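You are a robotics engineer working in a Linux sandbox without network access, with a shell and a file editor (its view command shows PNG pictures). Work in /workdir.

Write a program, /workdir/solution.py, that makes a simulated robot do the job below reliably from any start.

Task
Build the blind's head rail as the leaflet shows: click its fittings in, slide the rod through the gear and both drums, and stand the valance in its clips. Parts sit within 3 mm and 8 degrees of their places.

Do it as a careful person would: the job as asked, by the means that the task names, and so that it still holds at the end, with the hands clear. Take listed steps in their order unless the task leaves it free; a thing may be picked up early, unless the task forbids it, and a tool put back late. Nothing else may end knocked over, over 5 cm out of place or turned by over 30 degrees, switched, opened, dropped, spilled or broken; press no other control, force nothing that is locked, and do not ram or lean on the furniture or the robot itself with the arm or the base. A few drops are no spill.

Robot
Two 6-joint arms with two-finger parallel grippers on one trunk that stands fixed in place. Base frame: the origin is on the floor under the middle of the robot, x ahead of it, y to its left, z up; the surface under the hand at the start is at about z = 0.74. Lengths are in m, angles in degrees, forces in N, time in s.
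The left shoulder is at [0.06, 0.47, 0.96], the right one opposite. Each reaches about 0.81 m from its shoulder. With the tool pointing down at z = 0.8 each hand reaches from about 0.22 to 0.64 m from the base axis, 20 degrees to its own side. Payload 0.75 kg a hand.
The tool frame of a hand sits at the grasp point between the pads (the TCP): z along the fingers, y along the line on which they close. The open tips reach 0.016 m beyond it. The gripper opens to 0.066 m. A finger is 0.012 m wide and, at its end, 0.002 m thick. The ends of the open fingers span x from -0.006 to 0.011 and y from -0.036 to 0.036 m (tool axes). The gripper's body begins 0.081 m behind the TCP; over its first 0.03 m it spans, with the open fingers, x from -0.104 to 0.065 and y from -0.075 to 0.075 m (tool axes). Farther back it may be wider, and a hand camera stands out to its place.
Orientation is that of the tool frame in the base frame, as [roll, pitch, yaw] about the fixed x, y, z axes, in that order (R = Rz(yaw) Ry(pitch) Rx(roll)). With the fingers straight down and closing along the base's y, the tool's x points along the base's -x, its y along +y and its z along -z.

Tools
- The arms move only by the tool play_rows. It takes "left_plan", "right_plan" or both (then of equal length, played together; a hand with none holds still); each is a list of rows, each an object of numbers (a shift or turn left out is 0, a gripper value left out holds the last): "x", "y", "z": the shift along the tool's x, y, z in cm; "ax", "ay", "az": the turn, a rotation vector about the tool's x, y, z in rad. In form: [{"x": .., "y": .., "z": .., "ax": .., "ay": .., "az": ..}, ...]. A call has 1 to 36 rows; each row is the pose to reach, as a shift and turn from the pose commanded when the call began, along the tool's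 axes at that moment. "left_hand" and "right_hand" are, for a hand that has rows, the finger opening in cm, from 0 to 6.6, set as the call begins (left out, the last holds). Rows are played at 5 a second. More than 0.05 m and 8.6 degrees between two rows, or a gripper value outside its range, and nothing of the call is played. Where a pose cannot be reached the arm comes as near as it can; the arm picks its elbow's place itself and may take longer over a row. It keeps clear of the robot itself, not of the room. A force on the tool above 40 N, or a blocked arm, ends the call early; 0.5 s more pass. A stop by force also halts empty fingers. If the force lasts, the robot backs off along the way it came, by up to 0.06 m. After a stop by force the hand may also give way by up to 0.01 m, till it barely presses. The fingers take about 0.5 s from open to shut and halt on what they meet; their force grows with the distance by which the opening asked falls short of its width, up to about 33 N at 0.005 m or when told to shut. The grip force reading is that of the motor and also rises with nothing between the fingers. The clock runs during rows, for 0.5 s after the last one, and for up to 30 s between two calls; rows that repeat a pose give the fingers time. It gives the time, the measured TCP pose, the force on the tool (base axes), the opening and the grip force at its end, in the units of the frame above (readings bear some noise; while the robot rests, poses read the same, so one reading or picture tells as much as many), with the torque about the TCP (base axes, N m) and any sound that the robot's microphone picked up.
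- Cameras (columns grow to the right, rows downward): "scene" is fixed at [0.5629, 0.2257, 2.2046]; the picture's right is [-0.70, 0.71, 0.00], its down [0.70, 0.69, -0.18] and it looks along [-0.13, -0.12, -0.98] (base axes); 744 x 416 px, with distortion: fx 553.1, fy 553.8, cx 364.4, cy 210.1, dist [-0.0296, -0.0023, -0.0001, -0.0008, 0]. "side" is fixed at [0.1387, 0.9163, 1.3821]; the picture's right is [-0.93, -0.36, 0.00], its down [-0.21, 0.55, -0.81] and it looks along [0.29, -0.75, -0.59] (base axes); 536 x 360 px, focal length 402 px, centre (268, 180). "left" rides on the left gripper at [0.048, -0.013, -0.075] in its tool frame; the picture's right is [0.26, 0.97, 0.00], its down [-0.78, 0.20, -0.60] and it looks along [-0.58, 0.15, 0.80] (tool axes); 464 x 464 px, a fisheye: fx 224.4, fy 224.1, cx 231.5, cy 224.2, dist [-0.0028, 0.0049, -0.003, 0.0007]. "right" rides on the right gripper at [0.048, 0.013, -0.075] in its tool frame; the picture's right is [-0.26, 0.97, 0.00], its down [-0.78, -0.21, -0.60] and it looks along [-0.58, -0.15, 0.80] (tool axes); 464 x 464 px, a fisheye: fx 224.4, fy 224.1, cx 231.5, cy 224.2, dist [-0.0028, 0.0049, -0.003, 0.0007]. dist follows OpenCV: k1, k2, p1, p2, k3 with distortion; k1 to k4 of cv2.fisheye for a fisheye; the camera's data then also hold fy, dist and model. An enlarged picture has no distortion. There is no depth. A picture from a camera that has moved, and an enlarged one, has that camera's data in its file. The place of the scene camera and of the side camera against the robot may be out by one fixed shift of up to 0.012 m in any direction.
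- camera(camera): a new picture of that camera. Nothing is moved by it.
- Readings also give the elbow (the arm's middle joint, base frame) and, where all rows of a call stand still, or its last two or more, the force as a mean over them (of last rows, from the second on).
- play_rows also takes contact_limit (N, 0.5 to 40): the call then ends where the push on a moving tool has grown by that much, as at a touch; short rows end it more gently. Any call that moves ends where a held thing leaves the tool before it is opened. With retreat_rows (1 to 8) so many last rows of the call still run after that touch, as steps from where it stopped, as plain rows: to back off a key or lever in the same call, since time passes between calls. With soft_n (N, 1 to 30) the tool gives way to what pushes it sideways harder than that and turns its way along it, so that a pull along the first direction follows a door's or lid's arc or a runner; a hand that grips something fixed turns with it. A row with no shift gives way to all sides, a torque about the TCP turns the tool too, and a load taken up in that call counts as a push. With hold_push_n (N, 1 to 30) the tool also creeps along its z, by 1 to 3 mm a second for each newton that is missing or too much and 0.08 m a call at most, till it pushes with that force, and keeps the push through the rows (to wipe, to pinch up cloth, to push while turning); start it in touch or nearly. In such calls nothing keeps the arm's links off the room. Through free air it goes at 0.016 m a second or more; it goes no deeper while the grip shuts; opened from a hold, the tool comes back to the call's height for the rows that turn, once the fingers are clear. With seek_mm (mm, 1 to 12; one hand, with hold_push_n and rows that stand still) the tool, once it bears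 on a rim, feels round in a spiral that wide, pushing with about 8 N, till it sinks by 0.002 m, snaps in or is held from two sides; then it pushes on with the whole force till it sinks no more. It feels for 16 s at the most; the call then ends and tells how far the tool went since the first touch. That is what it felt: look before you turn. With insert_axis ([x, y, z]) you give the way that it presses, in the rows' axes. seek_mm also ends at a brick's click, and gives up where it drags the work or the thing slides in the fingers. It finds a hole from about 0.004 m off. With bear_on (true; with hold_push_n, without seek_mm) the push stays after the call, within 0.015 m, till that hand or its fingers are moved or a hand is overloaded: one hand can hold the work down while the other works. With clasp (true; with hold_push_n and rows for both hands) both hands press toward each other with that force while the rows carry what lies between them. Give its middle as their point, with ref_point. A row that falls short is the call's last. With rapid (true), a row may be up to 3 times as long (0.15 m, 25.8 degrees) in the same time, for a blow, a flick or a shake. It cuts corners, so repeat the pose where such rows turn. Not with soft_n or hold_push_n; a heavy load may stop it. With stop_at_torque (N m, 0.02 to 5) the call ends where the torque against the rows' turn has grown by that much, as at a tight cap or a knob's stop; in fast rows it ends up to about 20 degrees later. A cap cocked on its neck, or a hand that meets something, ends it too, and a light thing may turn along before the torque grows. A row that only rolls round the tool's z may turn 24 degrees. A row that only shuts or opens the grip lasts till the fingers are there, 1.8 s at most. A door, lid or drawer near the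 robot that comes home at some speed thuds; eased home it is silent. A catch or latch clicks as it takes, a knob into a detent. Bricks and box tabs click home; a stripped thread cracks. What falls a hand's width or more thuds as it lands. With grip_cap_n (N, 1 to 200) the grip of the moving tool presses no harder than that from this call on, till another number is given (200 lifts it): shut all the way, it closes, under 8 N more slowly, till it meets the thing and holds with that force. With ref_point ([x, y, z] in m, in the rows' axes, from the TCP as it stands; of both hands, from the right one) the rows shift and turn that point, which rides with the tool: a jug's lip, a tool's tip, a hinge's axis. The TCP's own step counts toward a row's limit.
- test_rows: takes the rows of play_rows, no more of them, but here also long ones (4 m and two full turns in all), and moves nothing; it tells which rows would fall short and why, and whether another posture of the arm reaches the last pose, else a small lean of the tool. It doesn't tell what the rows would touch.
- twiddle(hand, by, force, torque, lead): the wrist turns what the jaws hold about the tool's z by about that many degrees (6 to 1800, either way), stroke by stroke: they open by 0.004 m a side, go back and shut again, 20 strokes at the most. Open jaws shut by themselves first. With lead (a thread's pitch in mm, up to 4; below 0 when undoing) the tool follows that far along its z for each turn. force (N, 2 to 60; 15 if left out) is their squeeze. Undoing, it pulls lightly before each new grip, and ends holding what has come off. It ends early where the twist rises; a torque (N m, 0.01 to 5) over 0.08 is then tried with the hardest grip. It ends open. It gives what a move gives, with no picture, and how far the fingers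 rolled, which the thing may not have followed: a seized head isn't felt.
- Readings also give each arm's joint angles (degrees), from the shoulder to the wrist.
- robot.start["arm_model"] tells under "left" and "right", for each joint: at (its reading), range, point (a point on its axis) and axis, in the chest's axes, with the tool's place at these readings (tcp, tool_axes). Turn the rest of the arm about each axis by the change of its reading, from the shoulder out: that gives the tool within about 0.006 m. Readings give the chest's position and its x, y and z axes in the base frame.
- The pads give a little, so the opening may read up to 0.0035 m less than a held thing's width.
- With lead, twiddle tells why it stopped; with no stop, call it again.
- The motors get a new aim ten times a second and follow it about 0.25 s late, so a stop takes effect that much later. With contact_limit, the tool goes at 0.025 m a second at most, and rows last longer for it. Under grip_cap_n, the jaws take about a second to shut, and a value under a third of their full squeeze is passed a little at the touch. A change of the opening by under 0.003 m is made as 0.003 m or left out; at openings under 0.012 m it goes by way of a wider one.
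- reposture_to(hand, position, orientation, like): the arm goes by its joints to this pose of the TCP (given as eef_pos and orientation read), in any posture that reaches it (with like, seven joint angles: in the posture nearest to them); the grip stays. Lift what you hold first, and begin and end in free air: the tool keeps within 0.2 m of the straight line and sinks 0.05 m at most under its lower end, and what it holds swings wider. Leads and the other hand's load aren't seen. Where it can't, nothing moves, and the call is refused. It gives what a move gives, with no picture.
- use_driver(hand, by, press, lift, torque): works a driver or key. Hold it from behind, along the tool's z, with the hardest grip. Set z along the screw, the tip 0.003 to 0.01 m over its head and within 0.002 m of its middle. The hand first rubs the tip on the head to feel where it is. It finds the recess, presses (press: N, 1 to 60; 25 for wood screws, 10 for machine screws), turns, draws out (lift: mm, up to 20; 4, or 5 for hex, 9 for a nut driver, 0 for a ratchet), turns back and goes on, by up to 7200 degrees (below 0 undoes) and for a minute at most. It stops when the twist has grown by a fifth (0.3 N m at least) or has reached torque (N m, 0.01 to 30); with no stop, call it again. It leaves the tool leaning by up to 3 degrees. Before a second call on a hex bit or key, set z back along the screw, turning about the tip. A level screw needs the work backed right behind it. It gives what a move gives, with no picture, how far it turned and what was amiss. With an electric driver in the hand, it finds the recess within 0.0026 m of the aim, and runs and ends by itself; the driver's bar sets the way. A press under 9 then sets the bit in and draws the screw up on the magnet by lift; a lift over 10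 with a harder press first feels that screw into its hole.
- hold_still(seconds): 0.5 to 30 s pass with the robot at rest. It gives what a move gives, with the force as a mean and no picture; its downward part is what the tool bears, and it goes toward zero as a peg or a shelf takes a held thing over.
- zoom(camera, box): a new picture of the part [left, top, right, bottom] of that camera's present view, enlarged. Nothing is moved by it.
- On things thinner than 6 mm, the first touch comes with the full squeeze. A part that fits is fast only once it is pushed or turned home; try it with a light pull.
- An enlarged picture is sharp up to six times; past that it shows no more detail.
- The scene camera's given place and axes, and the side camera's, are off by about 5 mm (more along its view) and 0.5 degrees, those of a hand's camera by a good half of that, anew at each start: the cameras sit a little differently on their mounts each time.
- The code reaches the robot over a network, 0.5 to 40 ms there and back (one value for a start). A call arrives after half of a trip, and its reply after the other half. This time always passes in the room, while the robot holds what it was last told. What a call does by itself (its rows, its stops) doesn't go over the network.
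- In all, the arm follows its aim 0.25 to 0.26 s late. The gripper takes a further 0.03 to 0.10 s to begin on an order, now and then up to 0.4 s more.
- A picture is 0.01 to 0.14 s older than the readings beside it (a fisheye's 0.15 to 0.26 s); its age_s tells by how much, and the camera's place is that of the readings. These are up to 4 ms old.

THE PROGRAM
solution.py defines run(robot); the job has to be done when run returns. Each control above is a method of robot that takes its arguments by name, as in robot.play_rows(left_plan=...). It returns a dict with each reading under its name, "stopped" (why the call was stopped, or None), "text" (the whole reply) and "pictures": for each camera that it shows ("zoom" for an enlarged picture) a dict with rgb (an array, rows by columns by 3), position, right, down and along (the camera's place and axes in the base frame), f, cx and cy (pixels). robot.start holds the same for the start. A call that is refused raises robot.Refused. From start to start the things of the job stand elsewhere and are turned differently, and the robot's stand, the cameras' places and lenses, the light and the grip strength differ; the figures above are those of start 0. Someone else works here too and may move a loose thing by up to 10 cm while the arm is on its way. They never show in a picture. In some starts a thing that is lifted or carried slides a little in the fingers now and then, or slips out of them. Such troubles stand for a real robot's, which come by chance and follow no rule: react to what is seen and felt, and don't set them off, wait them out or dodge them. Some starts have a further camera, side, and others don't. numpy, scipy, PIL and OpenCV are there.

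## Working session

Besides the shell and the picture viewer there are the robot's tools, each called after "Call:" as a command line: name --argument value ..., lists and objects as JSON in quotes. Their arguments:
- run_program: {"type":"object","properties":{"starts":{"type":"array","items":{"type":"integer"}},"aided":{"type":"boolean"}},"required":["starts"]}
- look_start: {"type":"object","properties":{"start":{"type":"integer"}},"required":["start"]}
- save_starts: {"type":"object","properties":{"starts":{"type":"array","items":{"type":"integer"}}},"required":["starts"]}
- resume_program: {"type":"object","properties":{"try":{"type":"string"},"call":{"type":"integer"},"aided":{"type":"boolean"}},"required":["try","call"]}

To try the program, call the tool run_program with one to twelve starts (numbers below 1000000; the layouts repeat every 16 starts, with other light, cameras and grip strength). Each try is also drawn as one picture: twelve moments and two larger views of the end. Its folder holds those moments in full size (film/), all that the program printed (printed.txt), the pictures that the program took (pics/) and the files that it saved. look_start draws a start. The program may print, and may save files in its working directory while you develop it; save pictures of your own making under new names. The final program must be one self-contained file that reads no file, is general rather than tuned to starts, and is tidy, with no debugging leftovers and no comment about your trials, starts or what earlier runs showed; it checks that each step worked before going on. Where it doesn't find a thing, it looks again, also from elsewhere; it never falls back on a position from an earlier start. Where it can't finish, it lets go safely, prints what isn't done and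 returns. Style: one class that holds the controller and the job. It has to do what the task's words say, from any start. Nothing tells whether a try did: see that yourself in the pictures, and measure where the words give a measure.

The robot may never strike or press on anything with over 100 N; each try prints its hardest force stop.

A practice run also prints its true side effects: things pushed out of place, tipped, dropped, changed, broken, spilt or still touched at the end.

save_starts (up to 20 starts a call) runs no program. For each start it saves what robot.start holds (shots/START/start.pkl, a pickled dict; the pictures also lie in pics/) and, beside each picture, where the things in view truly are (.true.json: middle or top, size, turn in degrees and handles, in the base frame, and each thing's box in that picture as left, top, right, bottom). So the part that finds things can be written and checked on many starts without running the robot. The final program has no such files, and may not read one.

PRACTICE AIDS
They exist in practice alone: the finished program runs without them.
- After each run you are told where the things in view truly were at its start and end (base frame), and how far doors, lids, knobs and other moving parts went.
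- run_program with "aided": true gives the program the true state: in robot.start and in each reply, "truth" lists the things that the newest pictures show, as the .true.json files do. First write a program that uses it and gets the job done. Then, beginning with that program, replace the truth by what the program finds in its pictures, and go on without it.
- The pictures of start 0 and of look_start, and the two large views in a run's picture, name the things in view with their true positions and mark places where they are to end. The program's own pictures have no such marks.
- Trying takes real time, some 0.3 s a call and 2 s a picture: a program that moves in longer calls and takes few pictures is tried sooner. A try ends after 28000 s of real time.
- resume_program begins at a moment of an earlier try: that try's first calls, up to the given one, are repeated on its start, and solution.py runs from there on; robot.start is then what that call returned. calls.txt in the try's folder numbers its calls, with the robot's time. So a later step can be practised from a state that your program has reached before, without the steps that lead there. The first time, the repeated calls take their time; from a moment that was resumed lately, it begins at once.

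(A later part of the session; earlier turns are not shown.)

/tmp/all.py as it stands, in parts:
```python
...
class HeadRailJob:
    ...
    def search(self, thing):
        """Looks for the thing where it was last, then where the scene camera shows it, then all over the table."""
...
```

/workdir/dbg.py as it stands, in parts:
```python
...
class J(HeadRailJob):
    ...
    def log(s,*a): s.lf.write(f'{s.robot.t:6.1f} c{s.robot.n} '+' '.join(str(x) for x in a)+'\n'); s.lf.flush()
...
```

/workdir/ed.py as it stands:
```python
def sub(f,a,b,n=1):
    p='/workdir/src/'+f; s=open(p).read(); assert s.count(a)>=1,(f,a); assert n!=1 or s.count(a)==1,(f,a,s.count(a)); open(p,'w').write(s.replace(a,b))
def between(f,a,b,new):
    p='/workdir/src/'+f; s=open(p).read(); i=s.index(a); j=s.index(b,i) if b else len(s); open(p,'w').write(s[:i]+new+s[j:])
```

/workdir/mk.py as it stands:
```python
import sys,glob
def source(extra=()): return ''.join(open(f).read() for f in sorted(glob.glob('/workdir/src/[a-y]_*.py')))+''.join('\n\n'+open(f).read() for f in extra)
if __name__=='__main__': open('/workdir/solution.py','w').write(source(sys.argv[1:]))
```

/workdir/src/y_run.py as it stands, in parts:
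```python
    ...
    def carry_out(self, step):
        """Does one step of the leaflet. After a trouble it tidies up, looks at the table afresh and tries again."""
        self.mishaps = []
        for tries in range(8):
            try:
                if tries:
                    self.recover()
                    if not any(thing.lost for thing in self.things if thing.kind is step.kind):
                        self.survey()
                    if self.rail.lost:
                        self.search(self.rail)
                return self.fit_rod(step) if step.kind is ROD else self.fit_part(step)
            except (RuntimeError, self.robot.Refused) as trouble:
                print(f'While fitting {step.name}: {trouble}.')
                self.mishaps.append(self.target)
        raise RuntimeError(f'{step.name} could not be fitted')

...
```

```bash
cd /workdir; cat src/n_know.py; cat dbg.py x6.py x9.py
```

```text
    # ------------------------------------------------------------ knowing where things are
    #
    # One Kalman filter holds the arms' joint errors, the cameras' places and the things' poses. Cameras and things
    # are nodes: each has a frame in its parent, which is the room (None), an arm's tool or another thing.

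    def grow(self, spreads):
        """Adds independent errors to the filter and gives the index of the first."""
        at = len(self.covariance)
        self.covariance = np.pad(self.covariance, (0, len(spreads)))
        self.covariance[at:, at:] = np.diag(np.square(spreads))
        return at

    def add_node(self, frame, parent, doubt, **more):
        self.nodes.append(Record(at=self.grow(doubt * DOUBT_UNITS), frame=frame, parent=parent, **more))
        return self.nodes[-1]

    def loosen(self, node, doubt, pivot=None):
        """Allows for an unseen movement of this size: mm and degrees, in the parent's axes, about the pivot."""
        span, spread = slice(node.at, node.at + 6), np.diag(doubt * DOUBT_UNITS)
        if pivot is not None:
            spread[:3] += cross_matrix(pivot - node.frame[:3, 3]) @ spread[3:]
        self.covariance[span, span] += spread @ spread.T

    def note_joints(self, arm, q):
        """Takes new joint readings. A joint that has moved has taken up its play anew."""
        kept = np.exp(-np.abs(q - arm.joints) / (3 * DEG))
        offsets, play, foot = np.split(arm.at + np.arange(15), [6, 12])
        arm.errors[6:12] *= kept
        self.covariance[play] *= kept[:, None]
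        self.covariance[:, play] *= kept
        self.covariance[play, play] += (1 - kept ** 2) * JOINT_PLAY ** 2
        self.covariance[offsets, offsets] += np.abs(q - arm.joints) * (0.03 * DEG) ** 2
        self.covariance[foot, foot] += np.abs(q - arm.joints)[:5].sum() * (0.2 * MM) ** 2
        arm.joints = q

    @staticmethod
    def footing(arm):
        """How the whole arm stands apart from where it is said to."""
        return nudge(pose(arm.chain.shoulder), arm.errors[12:]) @ pose(-arm.chain.shoulder)

    def tool_at(self, arm, q):
        """Where the tool truly is at these joint readings."""
        return self.footing(arm) @ forward(arm.chain, q + arm.errors[:6] + arm.errors[6:12])

    def joints_for(self, arm, tools):
        """The joint readings at which the tool truly has these poses."""
        return solve_joints(arm.chain, inverse(self.footing(arm)) @ tools) - arm.errors[:6] - arm.errors[6:12]

    def place(self, node):
        if node is None:
            return np.eye(4)
        if node in self.arms:
            return self.tool_at(node, node.joints)
        return self.place(node.parent) @ node.frame

    def rates(self, node, point):
        """How the filter's errors nudge a frame at this point that rides on the node."""
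        out = np.zeros((6, len(self.covariance)))
        while node is not None and node not in self.arms:
            if node.at is not None:
                parent = self.place(node.parent)
                out[:, node.at:node.at + 6] = np.kron(np.eye(2), parent[:3, :3])
                out[:3, node.at + 3:node.at + 6] = cross_matrix(apply(parent, node.frame[:3, 3]) - point) @ parent[:3, :3]
            node = node.parent
        if node is not None:
            out[:, node.at:node.at + 12] = np.tile(joint_rates(node.chain, node.joints + node.errors[:6], point), 2)
            out[:, node.at + 12:node.at + 18] = np.eye(6)
            out[:3, node.at + 15:node.at + 18] = cross_matrix(node.chain.shoulder - point)
        return out

    def relative_rates(self, node, other):
        """How the filter's errors nudge the node as seen from the other one."""
        point = self.place(node)[:3, 3]
        return np.kron(np.eye(2), self.place(other)[:3, :3].T) @ (self.rates(node, point) - self.rates(other, point))

    def relative(self, node, other):
        return inverse(self.place(other)) @ self.place(node)

    def thing_of(self, kind):
        return next(thing for thing in self.things if thing.kind is kind)

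    def middle_of(self, thing):
        return apply(self.place(thing), thing.kind.body.centre)

    def restate(self, thing, parent, frame, doubt, rates=None):
        """Gives the thing this pose in the parent; its errors are rates @ the filter's errors, plus the doubt."""
        span = slice(thing.at, thing.at + 6)
        rates = np.zeros((6, len(self.covariance))) if rates is None else rates
        thing.frame, thing.parent = frame, parent
        self.covariance[span] = rates @ self.covariance
        self.covariance[:, span] = self.covariance @ rates.T
        self.loosen(thing, doubt)

    def attach(self, thing, parent, doubt):
        """From now on the thing rides on this parent."""
        self.restate(thing, parent, self.relative(thing, parent), doubt, self.relative_rates(thing, parent))

    def sighted(self, thing, camera, frame, doubt):
        """The camera has shown the thing lying on the table in this pose, so the camera's errors are in it."""
        middle = apply(frame, thing.kind.body.centre)
        ray, keep = middle - self.place(camera)[:3, 3], np.diag([1.0, 1, 1, 0, 0, 1])
        keep[:3, 2] -= ray / ray[2]
        self.restate(thing, None, frame, doubt, keep @ self.rates(camera, middle))

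    def update(self, rates, information, pull):
        """Takes in a measurement of rates @ errors, given by its information and its pull."""
        spread = self.covariance @ rates.T
        gain = spread @ np.linalg.inv(np.eye(len(rates)) + information @ rates @ spread)
        step = gain @ pull
        self.covariance -= gain @ information @ spread.T
        self.covariance = (self.covariance + self.covariance.T) / 2
        for arm in self.arms:
            arm.errors += step[arm.at:arm.at + 18]
        for node in self.nodes:
            node.frame = nudge(node.frame, step[node.at:node.at + 6])

    # ------------------------------------------------------------ measuring in pictures

    def fingers(self, arm):
        return [Record(side=side, at=None, parent=arm, frame=pose(side * arm.width / 2 * Y), kind=Record(body=body))
                for side, body in zip((1, -1), FINGERS)]

    def screens(self, camera, but=()):
        """All that may hide a thing from this camera, as (body, pose in the room)."""
        found = [(thing.kind.body, self.place(thing)) for thing in self.things if thing not in but and not thing.lost]
        for arm in self.arms:
            if camera.parent is arm:
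                found.append((PALM, self.place(arm)))
                for finger, root in zip(self.fingers(arm), FINGER_ROOTS):
                    found += [(body, self.place(finger)) for body in (root, finger.kind.body)
                              if all(body is not thing.kind.body for thing in but)]
        return found + [(PLATFORM, np.eye(4))]

    def fit(self, picture, camera, things):
        """Fits these things together to the picture, within what the filter allows. Nothing is learnt yet."""
        back = inverse(self.place(camera))
        rates = np.vstack([self.relative_rates(thing, camera) for thing in things])
        floor = np.concatenate([np.repeat([0.12 * MM + 0.0006 * np.linalg.norm(self.relative(thing, camera)[:3, 3]),
                                           0.1 * MM / thing.kind.body.radius], 3) for thing in things]) ** 2
        sizes, axes = np.linalg.eigh(1.5 * rates @ self.covariance @ rates.T + np.diag(floor))
        items = [(thing.kind.body, back @ self.place(thing)) for thing in things]
        fit = fit_edges(picture, items + [(body, back @ frame) for body, frame in self.screens(camera, things)],
                        len(things), axes * np.sqrt(sizes))
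        if fit is not None:
            fit.rates, fit.floor = rates, floor
            fit.step = np.concatenate([gap(frame, item[1]) for frame, item in zip(fit.frames, items)])
        return fit

    def learn(self, fit, good):
        """Takes the fitted poses of the good things into the filter."""
        used = np.repeat(good, 6)
        information = fit.information * np.outer(used, used)
        soften = np.linalg.inv(np.eye(len(used)) + information * fit.floor)
        self.update(fit.rates, soften @ information, soften @ (fit.gradient * used + information @ fit.step))

    def in_view(self, picture, camera, thing):
        """How many pixels of this thing's edges the picture should show."""
        back = inverse(self.place(camera))
        items = [(thing.kind.body, self.place(thing))] + self.screens(camera, [thing])
        return 5 * edge_samples(picture, [(body, back @ frame) for body, frame in items], 0, 5.0, 400).weight.sum()

    def measure(self, picture, camera, things, least=0.3):
        """Measures these things together. Tells for each whether the picture shows it where it is expected."""
        fit = self.fit(picture, camera, things)
        if fit is None:
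            return np.zeros(len(things), bool)
        good = (fit.found > least) & (fit.amount > 15)
        self.learn(fit, good)
        for thing, found in zip(things, fit.found):
            thing.found = found
        return good
import pickle,time,traceback,os,io,sys
np.set_printoptions(precision=1,suppress=True,linewidth=200)
KN={k.name:k for k in FITTINGS+[RAIL,BOARD,REST,LEAFLET,ROD,VALANCE]}
KN.update({s.name:s for s in STEPS})
class Proxy:
    def __init__(s,robot): s.r=robot; s.n=0; s.start=robot.start; s.Refused=robot.Refused; s.t=0; s.f=open('calls.log','w'); s.truth=None
    def __getattr__(s,name):
        def call(**k):
            r=getattr(s.r,name)(**k); s.n+=1; s.t=r.get('time',s.t); s.truth=r.get('truth',s.truth)
            s.f.write(f'--- {s.n} {name}\n'+r['text']+'\n'); s.f.flush(); return r
        return call
def short(t): return t.kind.name.split()[-1][:4] if hasattr(t.kind,'name') else 'fing'
class J(HeadRailJob):
    save_pics=True
    def log(s,*a): s.lf.write(f'{s.robot.t:6.1f} c{s.robot.n} '+' '.join(str(x) for x in a)+'\n'); s.lf.flush()
    def __init__(s,robot):
        s.lf=open('log.txt','w'); s.npic=0; os.makedirs('ov',exist_ok=True); super().__init__(Proxy(robot))
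    def read(s,reply):
        r=super().read(reply)
        for l in reply['text'].splitlines():
            if l.startswith('heard'): s.log('  SOUND',l)
        if reply.get('stopped'): s.log('STOP',reply['stopped'])
        if 'out of reach' in reply['text']: s.log('OUT OF REACH')
        return r
    def measure(s,picture,camera,things,*a,**k):
        before=[s.relative(t,camera) for t in things]; g=super().measure(picture,camera,things,*a,**k)
        if things and things[0].at is None: return g
        s.npic+=1; C=s.place(camera)
        s.log(f'  look{s.npic}',' '.join(f'{short(t)}{getattr(t,"found",0)*100:.0f}'+(f'{C[:3,:3]@gap(s.relative(t,camera),b)[:3]/MM}' if k<2 else '') for k,(t,b) in enumerate(zip(things,before))))
        if s.save_pics:
            items=[(t.kind.body,s.relative(t,camera)) for t in things]+[(b,inverse(C)@f) for b,f in s.screens(camera,things)]
            im=(255*(np.clip(picture['rgb'][...,::-1],0,255)/255.)**0.75).astype(np.uint8); im=cv2.resize(im,None,fx=2,fy=2,interpolation=cv2.INTER_CUBIC)
            for k in range(len(things)):
                e=edge_samples(picture,items,k,4,1500)
                for u,v in (project(picture,apply(items[k][1],e.points))+0.5)*2-0.5: cv2.circle(im,(int(u*16),int(v*16)),14,[(0,255,0),(0,0,255),(255,0,255),(0,255,255),(255,255,0)][k%5],-1,cv2.LINE_AA,4)
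            cv2.imwrite(f'ov/{s.npic:03d}.jpg',im)
        return g
    def err(s,arm,tool): return gap(s.place(arm)@TIP,tool@TIP)/DOUBT_UNITS
    def notice_shift(s,picture,camera,thing):
        b=thing.frame.copy(); super().notice_shift(picture,camera,thing)
        if not np.array_equal(b,thing.frame): s.log('  SHIFT',short(thing),'held' if thing.parent in s.arms else '',gap(thing.frame,b)/DOUBT_UNITS)
    def sink(s,arm,tool,*a,**k):
        n=s.robot.n; e=s.err(arm,tool); super().sink(arm,tool,*a,**k); s.log('  sink',s.robot.n-n,e[:3],'->',s.err(arm,tool),round(arm.drag[1]/DEG,2))
    def set_fingers(s,arm,o): super().set_fingers(arm,o); s.log(f'  fingers {o/MM:.1f} -> {arm.width/MM:.1f}')
    def bear_down(s,arm,force,*a,**k):
        T=s.place(arm); r=super().bear_down(arm,force,*a,**k); s.log('  bear',force,s.err(arm,T)); return r
    def pick(s,thing,leg):
        s.log('PICK',short(thing),leg.arm.name,f'w{leg.width/MM:.0f} o{leg.opening/MM:.0f} tw{np.linalg.norm(leg.twist)/DEG:.0f} legs{leg.legs} cost{leg.cost:.1f}',s.middle_of(thing)/MM,'z',(s.place(thing)@leg.grip)[:3,2]*10); super().pick(thing,leg)
        s.log('  in hand',gap(inverse(TIP)@thing.frame@leg.grip@TIP,np.eye(4))/DOUBT_UNITS)
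    def put_down(s,thing,leg): s.log('PUT',short(thing),leg.frame[:3,3]/MM); super().put_down(thing,leg)
    def offset(s,thing,base,seat):
        r=super().offset(thing,base,seat); s.log('  offset',r,rotvec(s.relative(thing,base)[:3,:3]@seat[:3,:3].T)/DEG); return r
    def make_room(s,thing,goals): s.log('MAKE ROOM',short(thing)); super().make_room(thing,goals)
    def shift_rail(s): s.log('RAIL at',s.place(s.rail)[:3,3]/MM); super().shift_rail(); s.log('RAIL now',s.place(s.rail)[:3,3]/MM)
    def insert(s,thing,leg,*a):
        s.log('INSERT',short(thing),'on',short(a[0]),f'release{leg.release/MM:.0f}','z',(leg.frame@inverse(thing.frame))[:3,2]*10); r=super().insert(thing,leg,*a); s.log('  seated',r,thing.frame[:3,3]/MM,rotvec(thing.frame[:3,:3])/DEG); return r
    def slide(s,arm,tip,*a):
        r=super().slide(arm,tip,*a); s.log('  slide',round(tip),apply(s.relative(arm.held,s.rail),ROD_TIP*MM*X)/MM,rotvec(s.relative(arm.held,s.rail)[:3,:3])/DEG); return r
    def watch_rod(s,arm):
        super().watch_rod(arm); s.log('  watched',apply(s.relative(arm.held,s.rail),ROD_TIP*MM*X)/MM)
    def push_rod(s,rod,home):
        s.log('PUSH',round(s.rod_tip(rod),1)); s.pushing=True
        try: super().push_rod(rod,home)
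        finally: s.pushing=False
    def glide(s,arm,tool,*a,**k):
        super().glide(arm,tool,*a,**k)
        if getattr(s,'pushing',0): B=inverse(s.place(s.rail)); s.log('  glide',arm.name,(B@tool@TIP)[:3,3]/MM,'->',(B@s.place(arm)@TIP)[:3,3]/MM)
    def hold_rail(s,arm):
        super().hold_rail(arm); T=s.relative(arm,s.rail)@TIP; s.log('HOLD',T[:3,3]/MM,'z',T[:3,2]*10)
    def locate_rail(s,arm):
        b=s.place(s.rail); super().locate_rail(arm); s.log('  rail moved',gap(s.place(s.rail),b)/DOUBT_UNITS)
    def survey(s):
        s.log('SURVEY'); super().survey(); s.log('  lost',[short(t) for t in s.things if t.lost])
    def take_note(s,thing,seen,camera):
        if s.robot.t>40: s.log('  NOTE',short(thing),s.middle_of(thing)/MM,'->',apply(seen.frame,seen.kind.body.centre)/MM,'up',seen.frame[2,:3],f'f{seen.found:.2f} c{seen.colour:.2f} m{seen.merit:.1f}')
        super().take_note(thing,seen,camera)
    def inspect(s,thing,spot):
        s.log('INSPECT',short(thing),spot/MM); r=super().inspect(thing,spot); s.log('  ->',r); return r
    def recover(s): s.log('TROUBLE',getattr(s,'last','')); super().recover()
    def fit_part(s,step):
        try: return super().fit_part(step)
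        except Exception as e: s.last=str(e); raise
    def fit_rod(s,step):
        try: return super().fit_rod(step)
        except Exception as e: s.last=str(e); raise
    def fit(s,picture,camera,things):
        s.nfit=getattr(s,'nfit',0)+1; return super().fit(picture,camera,things)
    def snap(s,camera,box=None):
        p=super().snap(camera,box); os.makedirs('raw',exist_ok=True); cv2.imwrite(f'raw/{s.robot.n:04d}.png',p['rgb'][...,::-1])
        node=s.scene if camera=='scene' else s.arms[camera=='right'].camera
        if node is not s.scene:
            with open(f'raw/{s.robot.n:04d}.pkl','wb') as f: s.pickler(f).dump(dict({k:v for k,v in s.__dict__.items() if k not in('robot','lf','table_marks')},shot=({k:v for k,v in p.items() if k!='rgb'},node)))
        return p
    def pickler(s,f):
        for a in s.arms: a.lens=dict(a.lens,rgb=np.zeros(a.lens['rgb'].shape[:2]+(0,)))
        class P(pickle.Pickler):
            def persistent_id(p,o): return next((n for n,k in KN.items() if k is o),None) if isinstance(o,Record) else None
        return P(f)
    def checkpoint(s,name):
        with open(f'ck_{name}.pkl','wb') as f: s.pickler(f).dump({k:v for k,v in s.__dict__.items() if k not in('robot','lf')})
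        s.log('CHECKPOINT',name,'rail',s.place(s.rail)[:3,3]/MM)
    def restore(s,fn):
        class U(pickle.Unpickler):
            def persistent_load(p,n): return KN[n]
        s.__dict__.update(U(open(fn,'rb')).load())
        for a in s.arms: a.bearing=getattr(a,'bearing',False)
        s.mishaps=[]; s.target=DOWN
def run(robot):
    j=J(robot); t0=time.time()
    try:
        j.prepare(); j.checkpoint('prep')
        for k,step in enumerate(STEPS): j.carry_out(step); j.checkpoint(f's{k}')
        for arm in j.arms: j.park(arm)
        j.log('DONE')
    except Exception: j.log(traceback.format_exc())
    j.log('real',time.time()-t0,'cpu',time.process_time())
def run(robot):
    import glob,re
    best=None
    for f in glob.glob('/workdir/runs/*/log.txt'):
        for m in re.finditer(r'([\d.]+) c(\d+) CHECKPOINT (\w+)',open(f).read()):
            if abs(float(m[1])-robot.start['time'])<0.06:
                j=J.__new__(J); j.restore(os.path.dirname(f)+f'/ck_{m[3]}.pkl')
                d=sum(np.linalg.norm(a.reading[:3,3]-robot.start[a.name+'_eef_pos']) for a in j.arms)
                if best is None or d<best[0]: best=(d,j,int(m[2]),m[3],f)
    d,j,n,name,f=best
    j.lf=open('log.txt','w'); os.makedirs('ov',exist_ok=True); j.robot=Proxy(robot); j.robot.n=n; j.robot.t=robot.start['time']; t0=time.time()
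    j.log('RESUME',f,name,d)
    first=0 if name=='prep' else int(name[1:])+1
    try:
        for k,step in list(enumerate(STEPS))[first:first+COUNT]: j.carry_out(step); j.checkpoint(f's{k}')
        for arm in j.arms: j.park(arm)
        j.log('DONE')
    except Exception: j.log(traceback.format_exc())
    j.log('real',time.time()-t0,'cpu',time.process_time())
COUNT=3
```

```bash
cd /workdir; cp -r src bak/src_ctx9; python3 mk.py dbg.py x9.py; grep -n CHECKPOINT runs/027_start70/log.txt | tail -4; tail -30 runs/027_start70/log.txt
```

```text
330:1005.2 c471 CHECKPOINT s9 rail [520.6  30.1 740.2]
374:1136.3 c536 CHECKPOINT s10 rail [519.6  28.3 740.3]
412:1235.4 c588 CHECKPOINT s11 rail [519.5  29.4 740.3]
444:1331.4 c635 CHECKPOINT s12 rail [520.6  29.6 740.3]
2789.6 c1402   look255 rail56[ 1.1 -0.2 -0.7] lock52[ 1.1 -0.2 -0.7] plat86
2789.6 c1404   -> False
2789.6 c1404 INSPECT clip [ 300. -125.  740.]
2793.7 c1406   look256 rail52[-0.1  0.1  0.3] boar67[-0.1  0.1  0.3] rest59
2793.7 c1408   -> False
2793.7 c1408 INSPECT clip [620. 575. 740.]
2810.6 c1412   look257 vala81[ 1.  -0.1  0.6]
2810.6 c1414   -> False
2810.6 c1414 INSPECT clip [ 460. -300.  740.]
2824.8 c1417   look258 rail58[-0.3  0.7  0.3]
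2824.8 c1419   -> False
2824.8 c1419 INSPECT clip [300. 400. 740.]
2839.9 c1422   look259 rest51[ 0.   0.8 -0.8] vala52[ 0.   0.9 -0.8] rail54
2839.9 c1424   -> False
2839.9 c1424 INSPECT clip [460. 575. 740.]
2843.6 c1428   -> False
2843.6 c1428 INSPECT clip [ 300. -300.  740.]
2858.1 c1432   look260 rail59[-1.2  0.   0.4] vala54[-1.4  0.3  0.1] cove59
2858.1 c1434   -> False
2858.1 c1434 INSPECT clip [300. 575. 740.]
2872.0 c1440   -> False
2872.0 c1440 Traceback (most recent call last):
  File "solution.py", line 2190, in run
    for k,step in enumerate(STEPS): j.carry_out(step); j.checkpoint(f's{k}')
                                    ~~~~~~~~~~~^^^^^^
  File "solution.py", line 2055, in carry_out
    raise RuntimeError(f'{step.name} could not be fitted')
RuntimeError: the right valance clip could not be fitted

2872.0 c1440 real 4212.43061041832 cpu 198.163790544
```

Call:
resume_program --try "027_start70" --call 635

```text
start 70: the program ran to its end; ended at 1776 s after 216 calls; force stops 0; side effects: none; picture: runs/029_start70/film.png
truly, at the start (base frame, m): head rail middle [0.52, 0.06, 0.761], turned -90.0 degrees; ladder drum middle [0.531, 0.522, 0.753], turned -159.0 degrees; ladder drum middle [0.45, 0.097, 0.753], turned -98.0 degrees; tilt rod middle [0.591, 0.134, 0.759], turned -92.0 degrees; valance middle [0.634, 0.132, 0.772], turned -92.0 degrees; tilt gear middle [0.405, 0.328, 0.753], turned -6.0 degrees; cord lock middle [0.537, -0.255, 0.756], turned 113.0 degrees; drum cradle middle [0.519, 0.594, 0.757], turned 94.0 degrees; drum cover middle [0.437, -0.215, 0.75], turned 115.0 degrees; end plate middle [0.444, -0.105, 0.745], turned 166.0 degrees; drum cradle middle [0.536, 0.361, 0.757], turned 179.0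 degrees; drum cover middle [0.453, -0.036, 0.75], turned -92.0 degrees; end plate middle [0.334, -0.108, 0.745], turned -19.0 degrees; valance clip middle [0.687, 0.107, 0.748], turned 14.0 degrees; valance clip middle [0.456, 0.21, 0.748], turned 77.0 degrees; valance clip middle [0.318, 0.187, 0.748], turned -155.0 degrees
truly, at the end (base frame, m): head rail middle [0.52, 0.026, 0.761], turned -89.0 degrees; ladder drum middle [0.518, 0.125, 0.764], turned 91.0 degrees; ladder drum middle [0.521, -0.075, 0.764], turned -89.0 degrees; tilt rod middle [0.519, 0.05, 0.763], turned -89.0 degrees; valance middle [0.484, 0.024, 0.772], turned -89.0 degrees; tilt gear middle [0.518, 0.198, 0.76], turned 91.0 degrees; cord lock middle [0.522, -0.142, 0.759], turned 91.0 degrees; drum cradle middle [0.519, 0.126, 0.761], turned -89.0 degrees; drum cover middle [0.521, -0.074, 0.782], turned -89.0 degrees; end plate middle [0.523, -0.186, 0.762], turned 91.0 degrees; drum cradle middle [0.521, -0.074, 0.761], turned 91.0 degrees; drum cover middle [0.519, 0.126, 0.782], turned -90.0 degrees; end plate middle [0.517, 0.239, 0.762], turned -89.0 degrees; valance clip middle [0.489, -0.112, 0.763], turned -89.0 degrees; valance clip middle [0.488, 0.026, 0.763], turned -89.0 degrees; valance clip middle [0.486, 0.164, 0.763], turned -89.0 degrees
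```

```bash
cd /workdir; cat runs/029_start70/printed.txt; grep -v '  look\|  sink' runs/029_start70/log.txt | cut -c1-200
```

```text
1331.4 c635 RESUME /workdir/runs/027_start70/log.txt s12 0.0006162277660168833
1331.4 c635 INSPECT clip [688.9 112.2 740. ]
1351.1 c642   -> False
1351.1 c642 SURVEY
1360.0 c653   NOTE clip [688.9 112.2 747.9] -> [688.7 112.2 747.9] up [1. 0. 0.] f0.63 c0.53 m5.0
1360.0 c653   lost []
1360.0 c653 INSPECT clip [688.7 112.2 747.9]
1371.3 c658   -> False
1371.3 c658 INSPECT clip [620.  50. 740.]
1373.8 c662   -> False
1373.8 c662 INSPECT clip [620. 225. 740.]
1376.5 c666   -> False
1376.5 c666 INSPECT clip [460.  50. 740.]
1379.7 c670   -> False
1379.7 c670 INSPECT clip [ 620. -125.  740.]
1398.4 c677   -> False
1398.4 c677 INSPECT clip [460. 225. 740.]
1416.3 c684   -> False
1416.3 c684 INSPECT clip [620. 400. 740.]
1419.7 c688   -> False
1419.7 c688 INSPECT clip [ 460. -125.  740.]
1436.0 c694   -> False
1436.0 c694 INSPECT clip [460. 400. 740.]
1452.3 c700   -> False
1452.3 c700 INSPECT clip [300.  50. 740.]
1457.3 c704   -> False
1457.3 c704 INSPECT clip [300. 225. 740.]
1461.2 c708   -> False
1461.2 c708 INSPECT clip [ 620. -300.  740.]
1478.3 c714   -> False
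1478.3 c714 INSPECT clip [ 300. -125.  740.]
1482.5 c718   -> False
1482.5 c718 INSPECT clip [620. 575. 740.]
1499.2 c724   -> False
1499.2 c724 INSPECT clip [ 460. -300.  740.]
1513.4 c729   -> False
1513.4 c729 INSPECT clip [300. 400. 740.]
1528.7 c734   -> False
1528.7 c734 INSPECT clip [460. 575. 740.]
1532.4 c738   -> False
1532.4 c738 INSPECT clip [ 300. -300.  740.]
1546.8 c744   -> False
1546.8 c744 INSPECT clip [300. 575. 740.]
1560.8 c750   -> False
1560.8 c750 SURVEY
1565.7 c760   NOTE clip [688.6 112.2 747.9] -> [688.6 112.2 747.9] up [1. 0. 0.] f0.63 c0.53 m4.9
1565.7 c760   lost []
1565.7 c760 MAKE ROOM clip
1565.7 c760 PICK vala left w7 o23 tw8 legs1 cost5.0 [635.3 136.8 771.8] z [ 1.1 -5.  -8.6]
1605.5 c766   fingers 0.0 -> 5.5
1608.2 c768   in hand [ 2.5  0.1 -3.1  6.4 -0.2  3.9]
1608.2 c768 PUT vala [490. 540. 740.]
1620.6 c773   fingers 21.5 -> 21.3
1622.7 c774 PICK clip left w52 o66 tw26 legs2 cost14.5 [688.6 112.2 747.9] z [ 7.6 -2.3 -6.1]
1640.4 c783   fingers 0.0 -> 44.7
1643.3 c785   in hand [-0.3  0.6  2.3  9.8  5.3  4.6]
1643.3 c785 PUT clip [410.3 -78.7 747.9]
1656.7 c793   fingers 60.7 -> 60.7
1659.6 c794 PICK clip right w9 o25 tw0 legs1 cost1.8 [ 410.  -100.   747.9] z [ 1.4  7.8 -6.1]
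1688.0 c804   fingers 0.0 -> 8.5
1690.9 c806   in hand [-0.4  0.  -0.9  0.2  0.6  0.5]
1690.9 c806 INSERT clip on rail release24 z [-0.1  6.  -8. ]
1705.7 c813   offset [ 0.1 -2.1 32.3] [ 0.2 -0.2  0.1]
1713.3 c819   offset [-0.8  0.1  1.7] [0.2 0.2 0.2]
1715.2 c820   SOUND heard: snap
1715.2 c820   bear 22 [-0.8 -0.3 -1.2 -0.2 -0.2  0.3]
1717.2 c822   fingers 24.5 -> 24.5
1719.3 c824   seated True [138.2 -29.5   1.2] [-0.3  0.2  1.3]
1719.3 c824 CHECKPOINT s13 rail [520.7  29.9 740.3]
1719.3 c824 PICK vala left w6 o22 tw0 legs1 cost0.5 [489.9 540.  766. ] z [-1.3  2.2 -9.7]
1738.9 c831   fingers 0.0 -> 5.3
1741.8 c833   in hand [-0.4  0.1 -0.7 -0.1 -0.2 -0. ]
1741.8 c833 INSERT vala on rail release21 z [ 0.1 -2.6 -9.7]
1757.1 c841   offset [-3.3 -6.7 23.7] [-0.9  0.6 -0.4]
1763.4 c846   offset [-1.2 -1.7 -0.8] [-0.1  0.3 -0.3]
1764.7 c847   fingers 21.3 -> 21.3
1766.6 c849   seated True [ -0.  -35.6   5.7] [ 0.2 -0.  -0.1]
1766.6 c849   offset [-0.  -0.7  0. ] [ 0.2 -0.  -0.1]
1766.6 c849 CHECKPOINT s14 rail [520.5  29.5 740.3]
1776.5 c851 DONE
1776.5 c851 real 654.4365975856781 cpu 49.382974191
```

View /workdir/runs/029_start70/film.png

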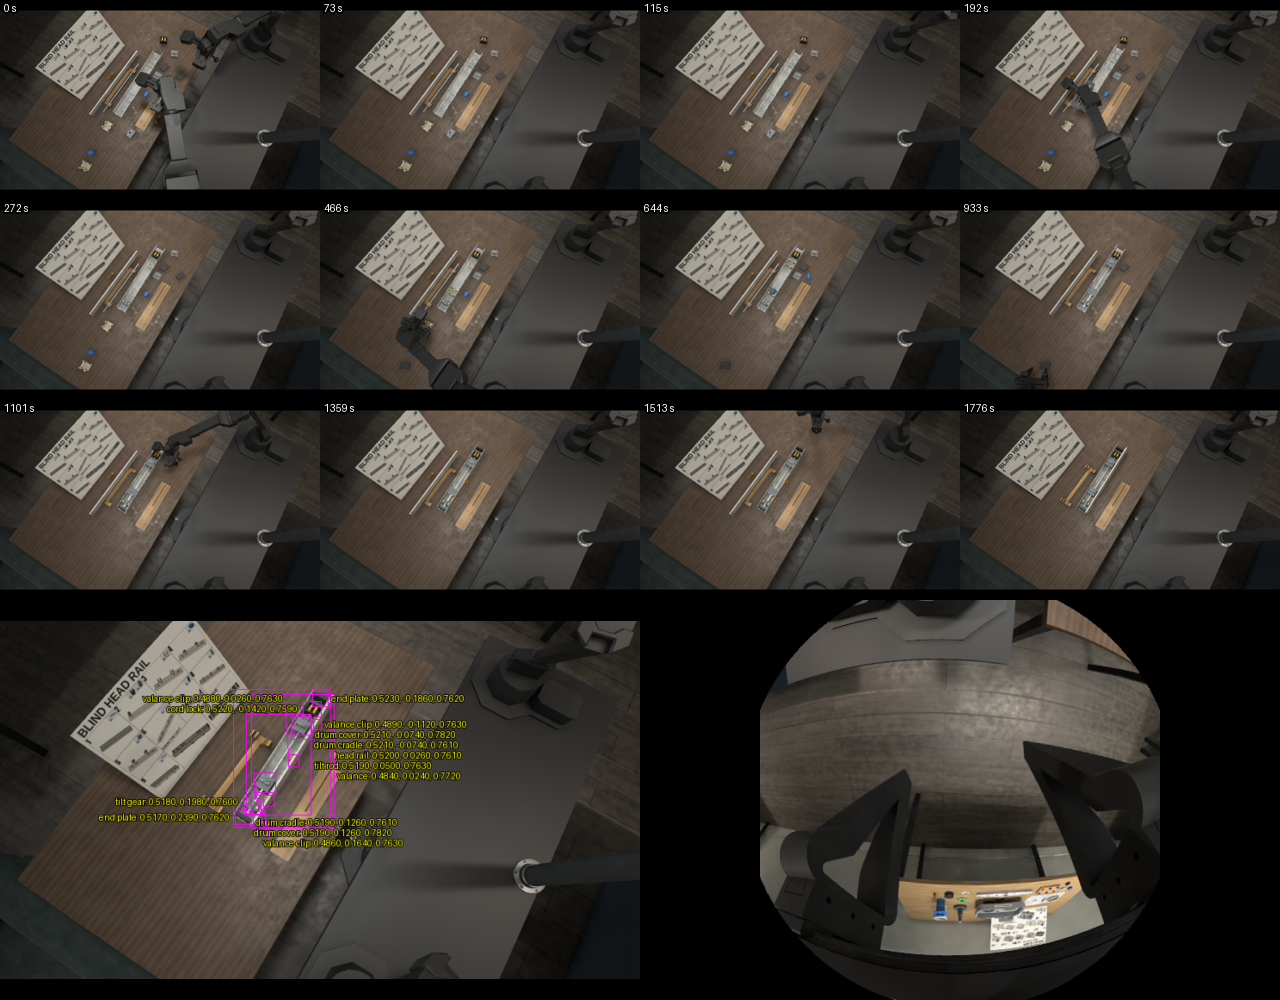

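```bash
cd /workdir; for s in 60 66 71; do echo == $s; cat runs/027_start$s/printed.txt; awk '/CHECKPOINT s8/{p=1} /CHECKPOINT s10/{p=0} p' runs/027_start$s/log.txt | grep -v '  sink' | cut -c1-150 | head -70; done | head -150
```

```text
== 60
While fitting the left end plate: the fingers missed the end plate.
While fitting the left end plate: the end plate does not go in.
While fitting the left end plate: it does not click this way up.
 645.7 c312 CHECKPOINT s8 rail [454.9 154.5 740.2]
 645.7 c312 PICK plat right w51 o66 tw0 legs2 cost3.5 [555.8 -83.2 745.5] z [ 2.9  4.1 -8.7]
 666.9 c315   look74 plat79[ 0.2 -0.5 -0.5] rail78[-0.  -0.1 -0.5]
 673.6 c319   fingers 0.0 -> 0.0
 675.1 c320   fingers 66.0 -> 66.0
 675.1 c320 TROUBLE the fingers missed the end plate
 679.2 c322 INSPECT plat [555.8 -83.2 740. ]
 685.3 c324   look75 rail54[ 0.2 -0.  -0.1] vala78[ 0.2 -0.1 -0.1] lock52
 685.3 c326   NOTE plat [555.8 -83.2 745.5] -> [ 525.8 -133.1  745.5] up [-1. -0.  0.] f0.63 c0.64 m4.5
 685.3 c327   look76 plat64[-0.1  0.   0.2] rail50[0.  0.3 0.4] plat60 vala86
 685.3 c327   -> True
 685.3 c327 PICK plat right w51 o66 tw0 legs2 cost4.3 [ 526.  -133.4  745.5] z [ 3.6  3.5 -8.7]
 698.9 c330   look77 plat70[0.4 0.1 0.1] rail68[0.5 0.2 0.3] plat82
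 705.5 c334   fingers 0.0 -> 49.8
 708.4 c336   look78 plat83[ 0.4  0.3 -0. ]
 708.4 c336   in hand [-1.6  0.2  1.  -0.  -1.4 -0.3]
 708.4 c336 PUT plat [300.   0. 740.]
 721.3 c339   look79 plat77[ 0.2 -0.3  0.1] rail59[0.5 1.2 1.7] boar79 clip63
 726.9 c342   fingers 65.8 -> 65.7
 729.4 c343 PICK plat left w11 o27 tw0 legs1 cost0.4 [300.    0.  758.3] z [ -0.   0. -10.]
 750.2 c348   look80 plat66[0.8 0.4 0.5] boar73[0.1 0.9 0.8] clip69
 755.3 c351   fingers 0.0 -> 9.9
 758.2 c353   look81 plat69[ 0.3 -0.2  0.1]
 758.2 c353   in hand [ 0.6  0.1  0.1 -0.5 -0.4  0.3]
 758.2 c353 INSERT plat on rail release16 z [ -0.   -0.1 -10. ]
 767.7 c356   look82 rail55[ 0.6 -0.1 -0.3] plat53[ 0.  -0.  -0.1] cove56 gear55 clip1
 769.9 c358   look83 plat57[ 0.   0.  -0.1] rail55[ 0.6 -0.3  0.2] gear42 clip2 rod68
 772.2 c359   offset [ 0.2  1.6 36.5] [ 0.4  0.2 -0. ]
 773.5 c361   look84 plat52[ 0.1 -0.  -0.1] rail55[ 0.2 -0.3  0.2] gear46 clip3 rod73
 775.8 c362   offset [ 0.1  0.7 36.1] [ 0.2  0.  -0.1]
 777.1 c364   look85 plat50[ 0.   0.  -0.1] rail55[-0.3  0.2  0.1] gear47 clip4 rod72
 780.4 c366   offset [ 1.2 -0.  35.5] [ 0.2 -0.2 -0.3]
 781.7 c368   look86 plat59[-0.9  0.1  0.2] rail54[-0.2  0.6 -0.1] gear45 clip4 rod70
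 787.1 c372   offset [-1.1  0.5 35.6] [ 0.2  0.  -0.1]
 788.4 c374   look87 plat57[-0.8  0.   0.5] rail56[-0.1 -1.4 -0. ] gear51 clip2 rod70
 791.8 c376   offset [-0.4 -1.1 34.9] [-0.1 -0.4  0.2]
 793.1 c378   look88 plat56[-1.7 -0.1  0.5] rail59[0.8 0.4 0.5] gear49 clip3 rod71
 796.4 c380   offset [ 0.1  2.1 35.8] [ 0.4 -0.1  0.2]
 796.4 c380 TROUBLE the end plate does not go in
 799.8 c382 PUT plat [300.9  -0.5 740. ]
 809.5 c385   look89 plat75[-0.2  0.1 -0.2] clip75[-0.2  0.3 -0.2] boar80
 815.0 c388   fingers 27.0 -> 26.7
 817.3 c389 SURVEY
 827.9 c399   NOTE clip [467.6 426.3 747.9] -> [471.4 389.9 747.9] up [ 1.  0. -0.] f0.83 c0.48 m6.1
 827.9 c399   lost []
 827.9 c399 PICK plat left w11 o27 tw0 legs1 cost0.3 [300.9  -0.5 758.3] z [ 1.3  0.2 -9.9]
 846.5 c402   look90 plat67[ 1.8 -1.2 -0. ] boar71[ 0.2 -0.2  0.1] clip70 clip15
 851.6 c405   fingers 0.0 -> 9.9
 854.5 c407   look91 plat63[ 0.5 -0.2  0.2]
 854.5 c407   in hand [-0.2  0.1 -0.8 -0.7 -0.3 -0.1]
 854.5 c407 INSERT plat on rail release16 z [-1.3 -0.1 -9.9]
 863.7 c410   look92 rail80[ 1.2 -0.2 -0.1] plat64[ 0.  -0.  -0.2] cove59 gear48 boar80
 865.9 c412   look93 plat58[ 0.1  0.  -0.1] rail65[0.5 0.1 0.4] gear53 rod58 clip55
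 871.6 c416   offset [-0.4 -0.8 30.7] [-0.3  0.  -0.1]
 873.3 c418   look94 plat57[ 0.1  0.  -0.1] rail63[-1.   0.3 -0.2] gear49 clip57 rod64
 875.5 c419   offset [-0.3 -0.4  0.5] [-0.4  0.1  0.1]
 877.5 c420   bear 22 [-0.5  0.1 -1.6  0.   0.1  0. ]
 880.3 c422   bear 30 [ 0.3  0.2 -0.5  0.  -0.1  0. ]
 883.1 c424   bear 36 [ 0.3  0.3 -0.5 -0.  -0.1 -0. ]
 884.0 c425   offset [-0.3 -1.1 -0.8] [-0.6  0.1  0. ]
 884.0 c425 TROUBLE it does not click this way up
 888.3 c427 PUT plat [302.5  -1.5 776.7]
 897.1 c430   look95 plat63[0.1 0.  0.2] boar71[-0.3 -0.4  0. ] clip70
 906.1 c436   fingers 27.0 -> 26.7
 908.7 c437 SURVEY
 919.7 c447   lost []
 919.7 c447 PICK plat right w51 o66 tw0 legs3 cost4.9 [ 391.1 -139.6  745.6] z [  0.   0. -10.]
 944.2 c450   look96 plat67[0.4 1.  0.5] rail66[-0.4  2.3  0.8] clip75
 953.1 c456   fingers 0.0 -> 49.8
 956.0 c458   look97 plat84[0.7 0.7 0.6]
== 66
While fitting the left end plate: the end plate does not go in.
While fitting the left end plate: it does not click this way up.
While fitting the left end plate: it does not click this way up.
 728.0 c361 CHECKPOINT s8 rail [513.5 246.6 740.2]
 728.0 c361 PICK plat left w51 o66 tw0 legs2 cost4.6 [354.8 129.2 745.5] z [ 0.6 -6.1 -7.9]
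 747.8 c365   look81 plat79[ 0.2 -0.8  0.7] boar57[ 0.  -0.7  0.5] clip67
 755.5 c370   fingers 0.0 -> 49.5
 758.6 c372   look82 plat95[-0.5 -0.4 -1.3]
 758.6 c372   in hand [-5.7  0.5  3.4 -0.4 -0.3 -0.2]
 758.6 c372 PUT plat [400. 100. 740.]
 766.5 c374   look83 plat88[-0.7 -0.2  0.3] rail79[ 1.8 -1.5 -0.1] plat85 cove40
 775.3 c380   fingers 65.5 -> 65.5
 778.0 c381 PICK plat left w11 o27 tw0 legs1 cost0.3 [400.  100.  758.3] z [  0.  -0. -10.]
 785.2 c383   look84 plat62[-0.9 -1.8  0. ] rail80[-0.3  0.1  0.3] lock61 boar56
 791.5 c387   fingers 0.0 -> 9.7
 794.4 c389   look85 plat80[ 0.3 -0.3  0.7]
 794.4 c389   in hand [-0.6  0.1 -1.6 -0.5  0.5 -0.3]
 794.4 c389 INSERT plat on rail release16 z [  0.1  -0.1 -10. ]
 799.3 c391   look86 rail79[ 0.2 -0.2  0.5] plat64[ 0.1 -0.  -0.2] rest80 cove64 gear58
 801.5 c393   look87 plat66[-0.  0.  0.] rail66[0.4 0.4 0.1] gear52 rod74
 803.8 c394   offset [ 0.3  1.8 36. ] [0.5 0.3 0.1]
 805.1 c396   look88 plat68[ 0.1  0.  -0. ] rail69[-0.4  0.2  0.1] gear51 rod70
 810.8 c400   offset [ 0.4 -0.2 36.7] [0.3 0.2 0.2]
 812.1 c402   look89 plat63[-0.3  0.   0. ] rail69[-1.   0.1  0. ] gear52 rod71
 815.3 c404   offset [ 1.8  1.7 35.6] [ 0.5 -0.1  0.2]
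 816.6 c406   look90 plat67[-0.  0.  0.] rail71[-0.6  0.3  0. ] gear51 rod74
 818.9 c407   offset [-0.9  0.2 35.9] [ 0.2  0.1 -0. ]
 820.2 c409   look91 plat68[-1.  -0.   0.1] rail71[ 0.4 -0.2  0.2] gear52 rod75
 823.5 c411   offset [-0.   1.1 35.5] [ 0.3 -0.3 -0.2]
 824.8 c413   look92 plat65[-0. -0.  0.] rail74[-0.2 -0.1  0.2] gear52 rod74
 830.5 c417   offset [-0.  -1.1 35.6] [ 0.2 -0.5  0.3]
 830.5 c417 TROUBLE the end plate does not go in
 833.9 c419 PUT plat [400.5  97.2 740. ]
 838.5 c421   look93 plat74[-0.   1.   0.4] rail75[ 0.8 -1.1 -0.3] lock65
 844.1 c424   fingers 27.0 -> 26.9
 846.6 c425 SURVEY
 856.3 c435   lost []
 856.3 c435 PICK plat left w11 o27 tw0 legs1 cost0.3 [400.5  97.2 758.4] z [-0.  -1.3 -9.9]
 873.1 c438   look94 plat60[ 0.3 -0.1 -0.1] rail80[-1.2  0.  -0.1] boar53
 881.7 c444   fingers 0.0 -> 9.7
 884.6 c446   look95 plat66[-0.2 -0.1  0.4]
 884.6 c446   in hand [-0.3  0.1  0.4 -0.3  1.7  0.2]
 884.6 c446 INSERT plat on rail release16 z [ -1.   -0.1 -10. ]
 890.7 c448   look96 rail60[ 1.6  0.3 -0.1] plat60[ 0.  -0.  -0.1] boar64 cove61 rest81
 893.0 c450   look97 plat61[-0.1  0.1  0.1] rail67[0.4 0.4 0.4] gear52 rod68
 898.8 c454   offset [ 0.2  1.2 35.6] [0.4 0.3 0. ]
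 900.1 c456   look98 plat63[-0.   0.   0.1] rail69[-0.7  0.4  0.2] gear51 rod68
 905.8 c460   offset [ 0.6  0.7 35.8] [ 0.2 -0.1 -0.2]
 907.1 c462   look99 plat57[ 0.1 -0.   0.3] rail68[-0.2 -0.1  0.3] gear52 rod69 crad49
 912.9 c466   offset [ 1.2 -0.  31.1] [ 0.1 -0.1  0.1]
 914.6 c468   SHIFT plat held [-1.4 -0.   4.1  0.2 -0.4 -0.1]
 914.6 c468   look100 plat70[ 0.1  0.  -0.1] rail68[-0.5  0.  -0.1] gear49 rod68
 920.3 c472   offset [ 0.1 -2.  -0.4] [-0.3 -0.1 -0.1]
 922.2 c473   bear 22 [ 0.5  0.1 -0.8  0.  -0.4 -0. ]
 925.1 c475   bear 30 [ 0.3  0.1 -0.5  0.  -0.2 -0. ]
 928.0 c477   bear 36 [ 0.1  0.2 -0.6  0.1 -0.1 -0. ]
 928.9 c478   offset [ 0.4 -1.5 -1. ] [ 0.3 -0.4  0.2]
 928.9 c478 TROUBLE it does not click this way up
 933.2 c480 PUT plat [402.   96.7 776.7]
 938.9 c482   look101 plat62[ 0.  -0.5  0.5] rail83[-2.5  1.  -0.8] boar66 cove37
 948.0 c488   fingers 27.0 -> 26.9
 950.3 c489 SURVEY
 960.0 c499   lost []
 960.0 c499 PICK plat right w51 o66 tw0 legs3 cost8.1 [638.4 -85.1 745.5] z [ 6.   0.7 -7.9]
 985.1 c502   look102 plat80[-0.6  1.9 -1.3] vala86[-1.8  1.8 -1.1]
 995.2 c509   fingers 0.0 -> 49.9
 998.1 c511   look103 plat88[1.  0.4 0.2]
 998.1 c511   in hand [-1.6 -0.4  1.6  0.3  0.9 -0.1]
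 998.1 c511 PUT plat [ 354.1 -121.8  745.5]
1013.0 c514   look104 plat88[-0.1 -0.  -0.7]
1021.8 c520   fingers 65.9 -> 65.9
1024.6 c521 PICK plat right w51 o66 tw0 legs2 cost3.4 [ 340.  -110.   745.5] z [ 3.8 -3.2 -8.7]
1034.8 c524   look105 plat86[2.5 0.3 1.1]
== 71
While fitting the right end plate: it does not click this way up.
```

```bash
cd /workdir; cat > h13.py <<'E'
import glob,re
for f in sorted(glob.glob('runs/02[4-9]*/log.txt')):
    out=[];cur=None
    for l in open(f):
        if 'INSERT plat' in l: cur=[]; 
        elif cur is not None:
            m=re.search(r'offset \[\s*(\S+)\s+(\S+)\s+(\S+)\s*\]',l)
            if m: cur.append(f'{float(m[3]):.0f}')
            if 'snap' in l: cur.append('SNAP')
            if 'TROUBLE' in l: cur.append(l.split('TROUBLE')[1].strip()[-12:]); out.append(' '.join(cur)); cur=None
            elif 'seated' in l: out.append(' '.join(cur)); cur=None
    if out: print(f[5:16],' | '.join(out))
E
python3 h13.py
```

```text
024_start49 31 21 22 SNAP 22 | 30 0 SNAP
024_start50 30 1 SNAP | 31 4 -0 -0 -1 -0 1 es not go in
024_start52 36 35 34 -1 -1 -0 -1 -1 -0 es not go in
024_start53 31 1 SNAP | 36 36 31 1 SNAP
024_start56 30 1 SNAP | 36 29 0 SNAP
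024_start58 32 -0 1 1 1 -1 -0 es not go in | 29 1 -1 -2 -2 -2 -2 es not go in | 31 0 -0 -2 0 0 1 es not go in | 32 3 4 3 -1 -0 1 es not go in | 37 30 -0 -0 0 -0 3 0 es not go in | 37 37 37 37 37 31 2 2 -0 5 2 4 es not go in | 37 37 37 37 37 35 es not go in
026_start51 32 1 SNAP | 33 1 SNAP
027_start60 36 36 36 36 35 36 es not go in | 31 0 -1  this way up | 30 0 SNAP | 31 1 SNAP
027_start61 30 -0 SNAP | 31 0 -0  this way up | 32 1 SNAP
027_start62 32 1 SNAP | 37 37 36 38 32 2 SNAP
027_start64 32 0 SNAP
027_start65 30 1 SNAP | 33 0 -1  this way up | 31 2 SNAP
027_start66 36 37 36 36 36 36 es not go in | 36 36 31 -0 -1  this way up | 31 -0 -1  this way up | 31 1 SNAP | 33 1 SNAP
027_start67 30 1 SNAP
027_start68 32 1 SNAP | 37 32 0 -0  this way up | 31 1 SNAP
027_start69 35 29 -0 -1  this way up | 35 31 0 -1  this way up
027_start70 31 0 SNAP | 36 31 1 SNAP
027_start71 30 0 SNAP | 31 0 -1  this way up | 32 10 11 10 11 11 11 es not go in | 34 1 SNAP
```

```bash
cd /workdir; python3 - <<'E'
from ed import *
sub('y_run.py','for tries in range(8):','for tries in range(12):')
E
grep -n "range(12)" src/y_run.py; python3 mk.py dbg.py x6.py
```

```text
32:        for tries in range(12):
```

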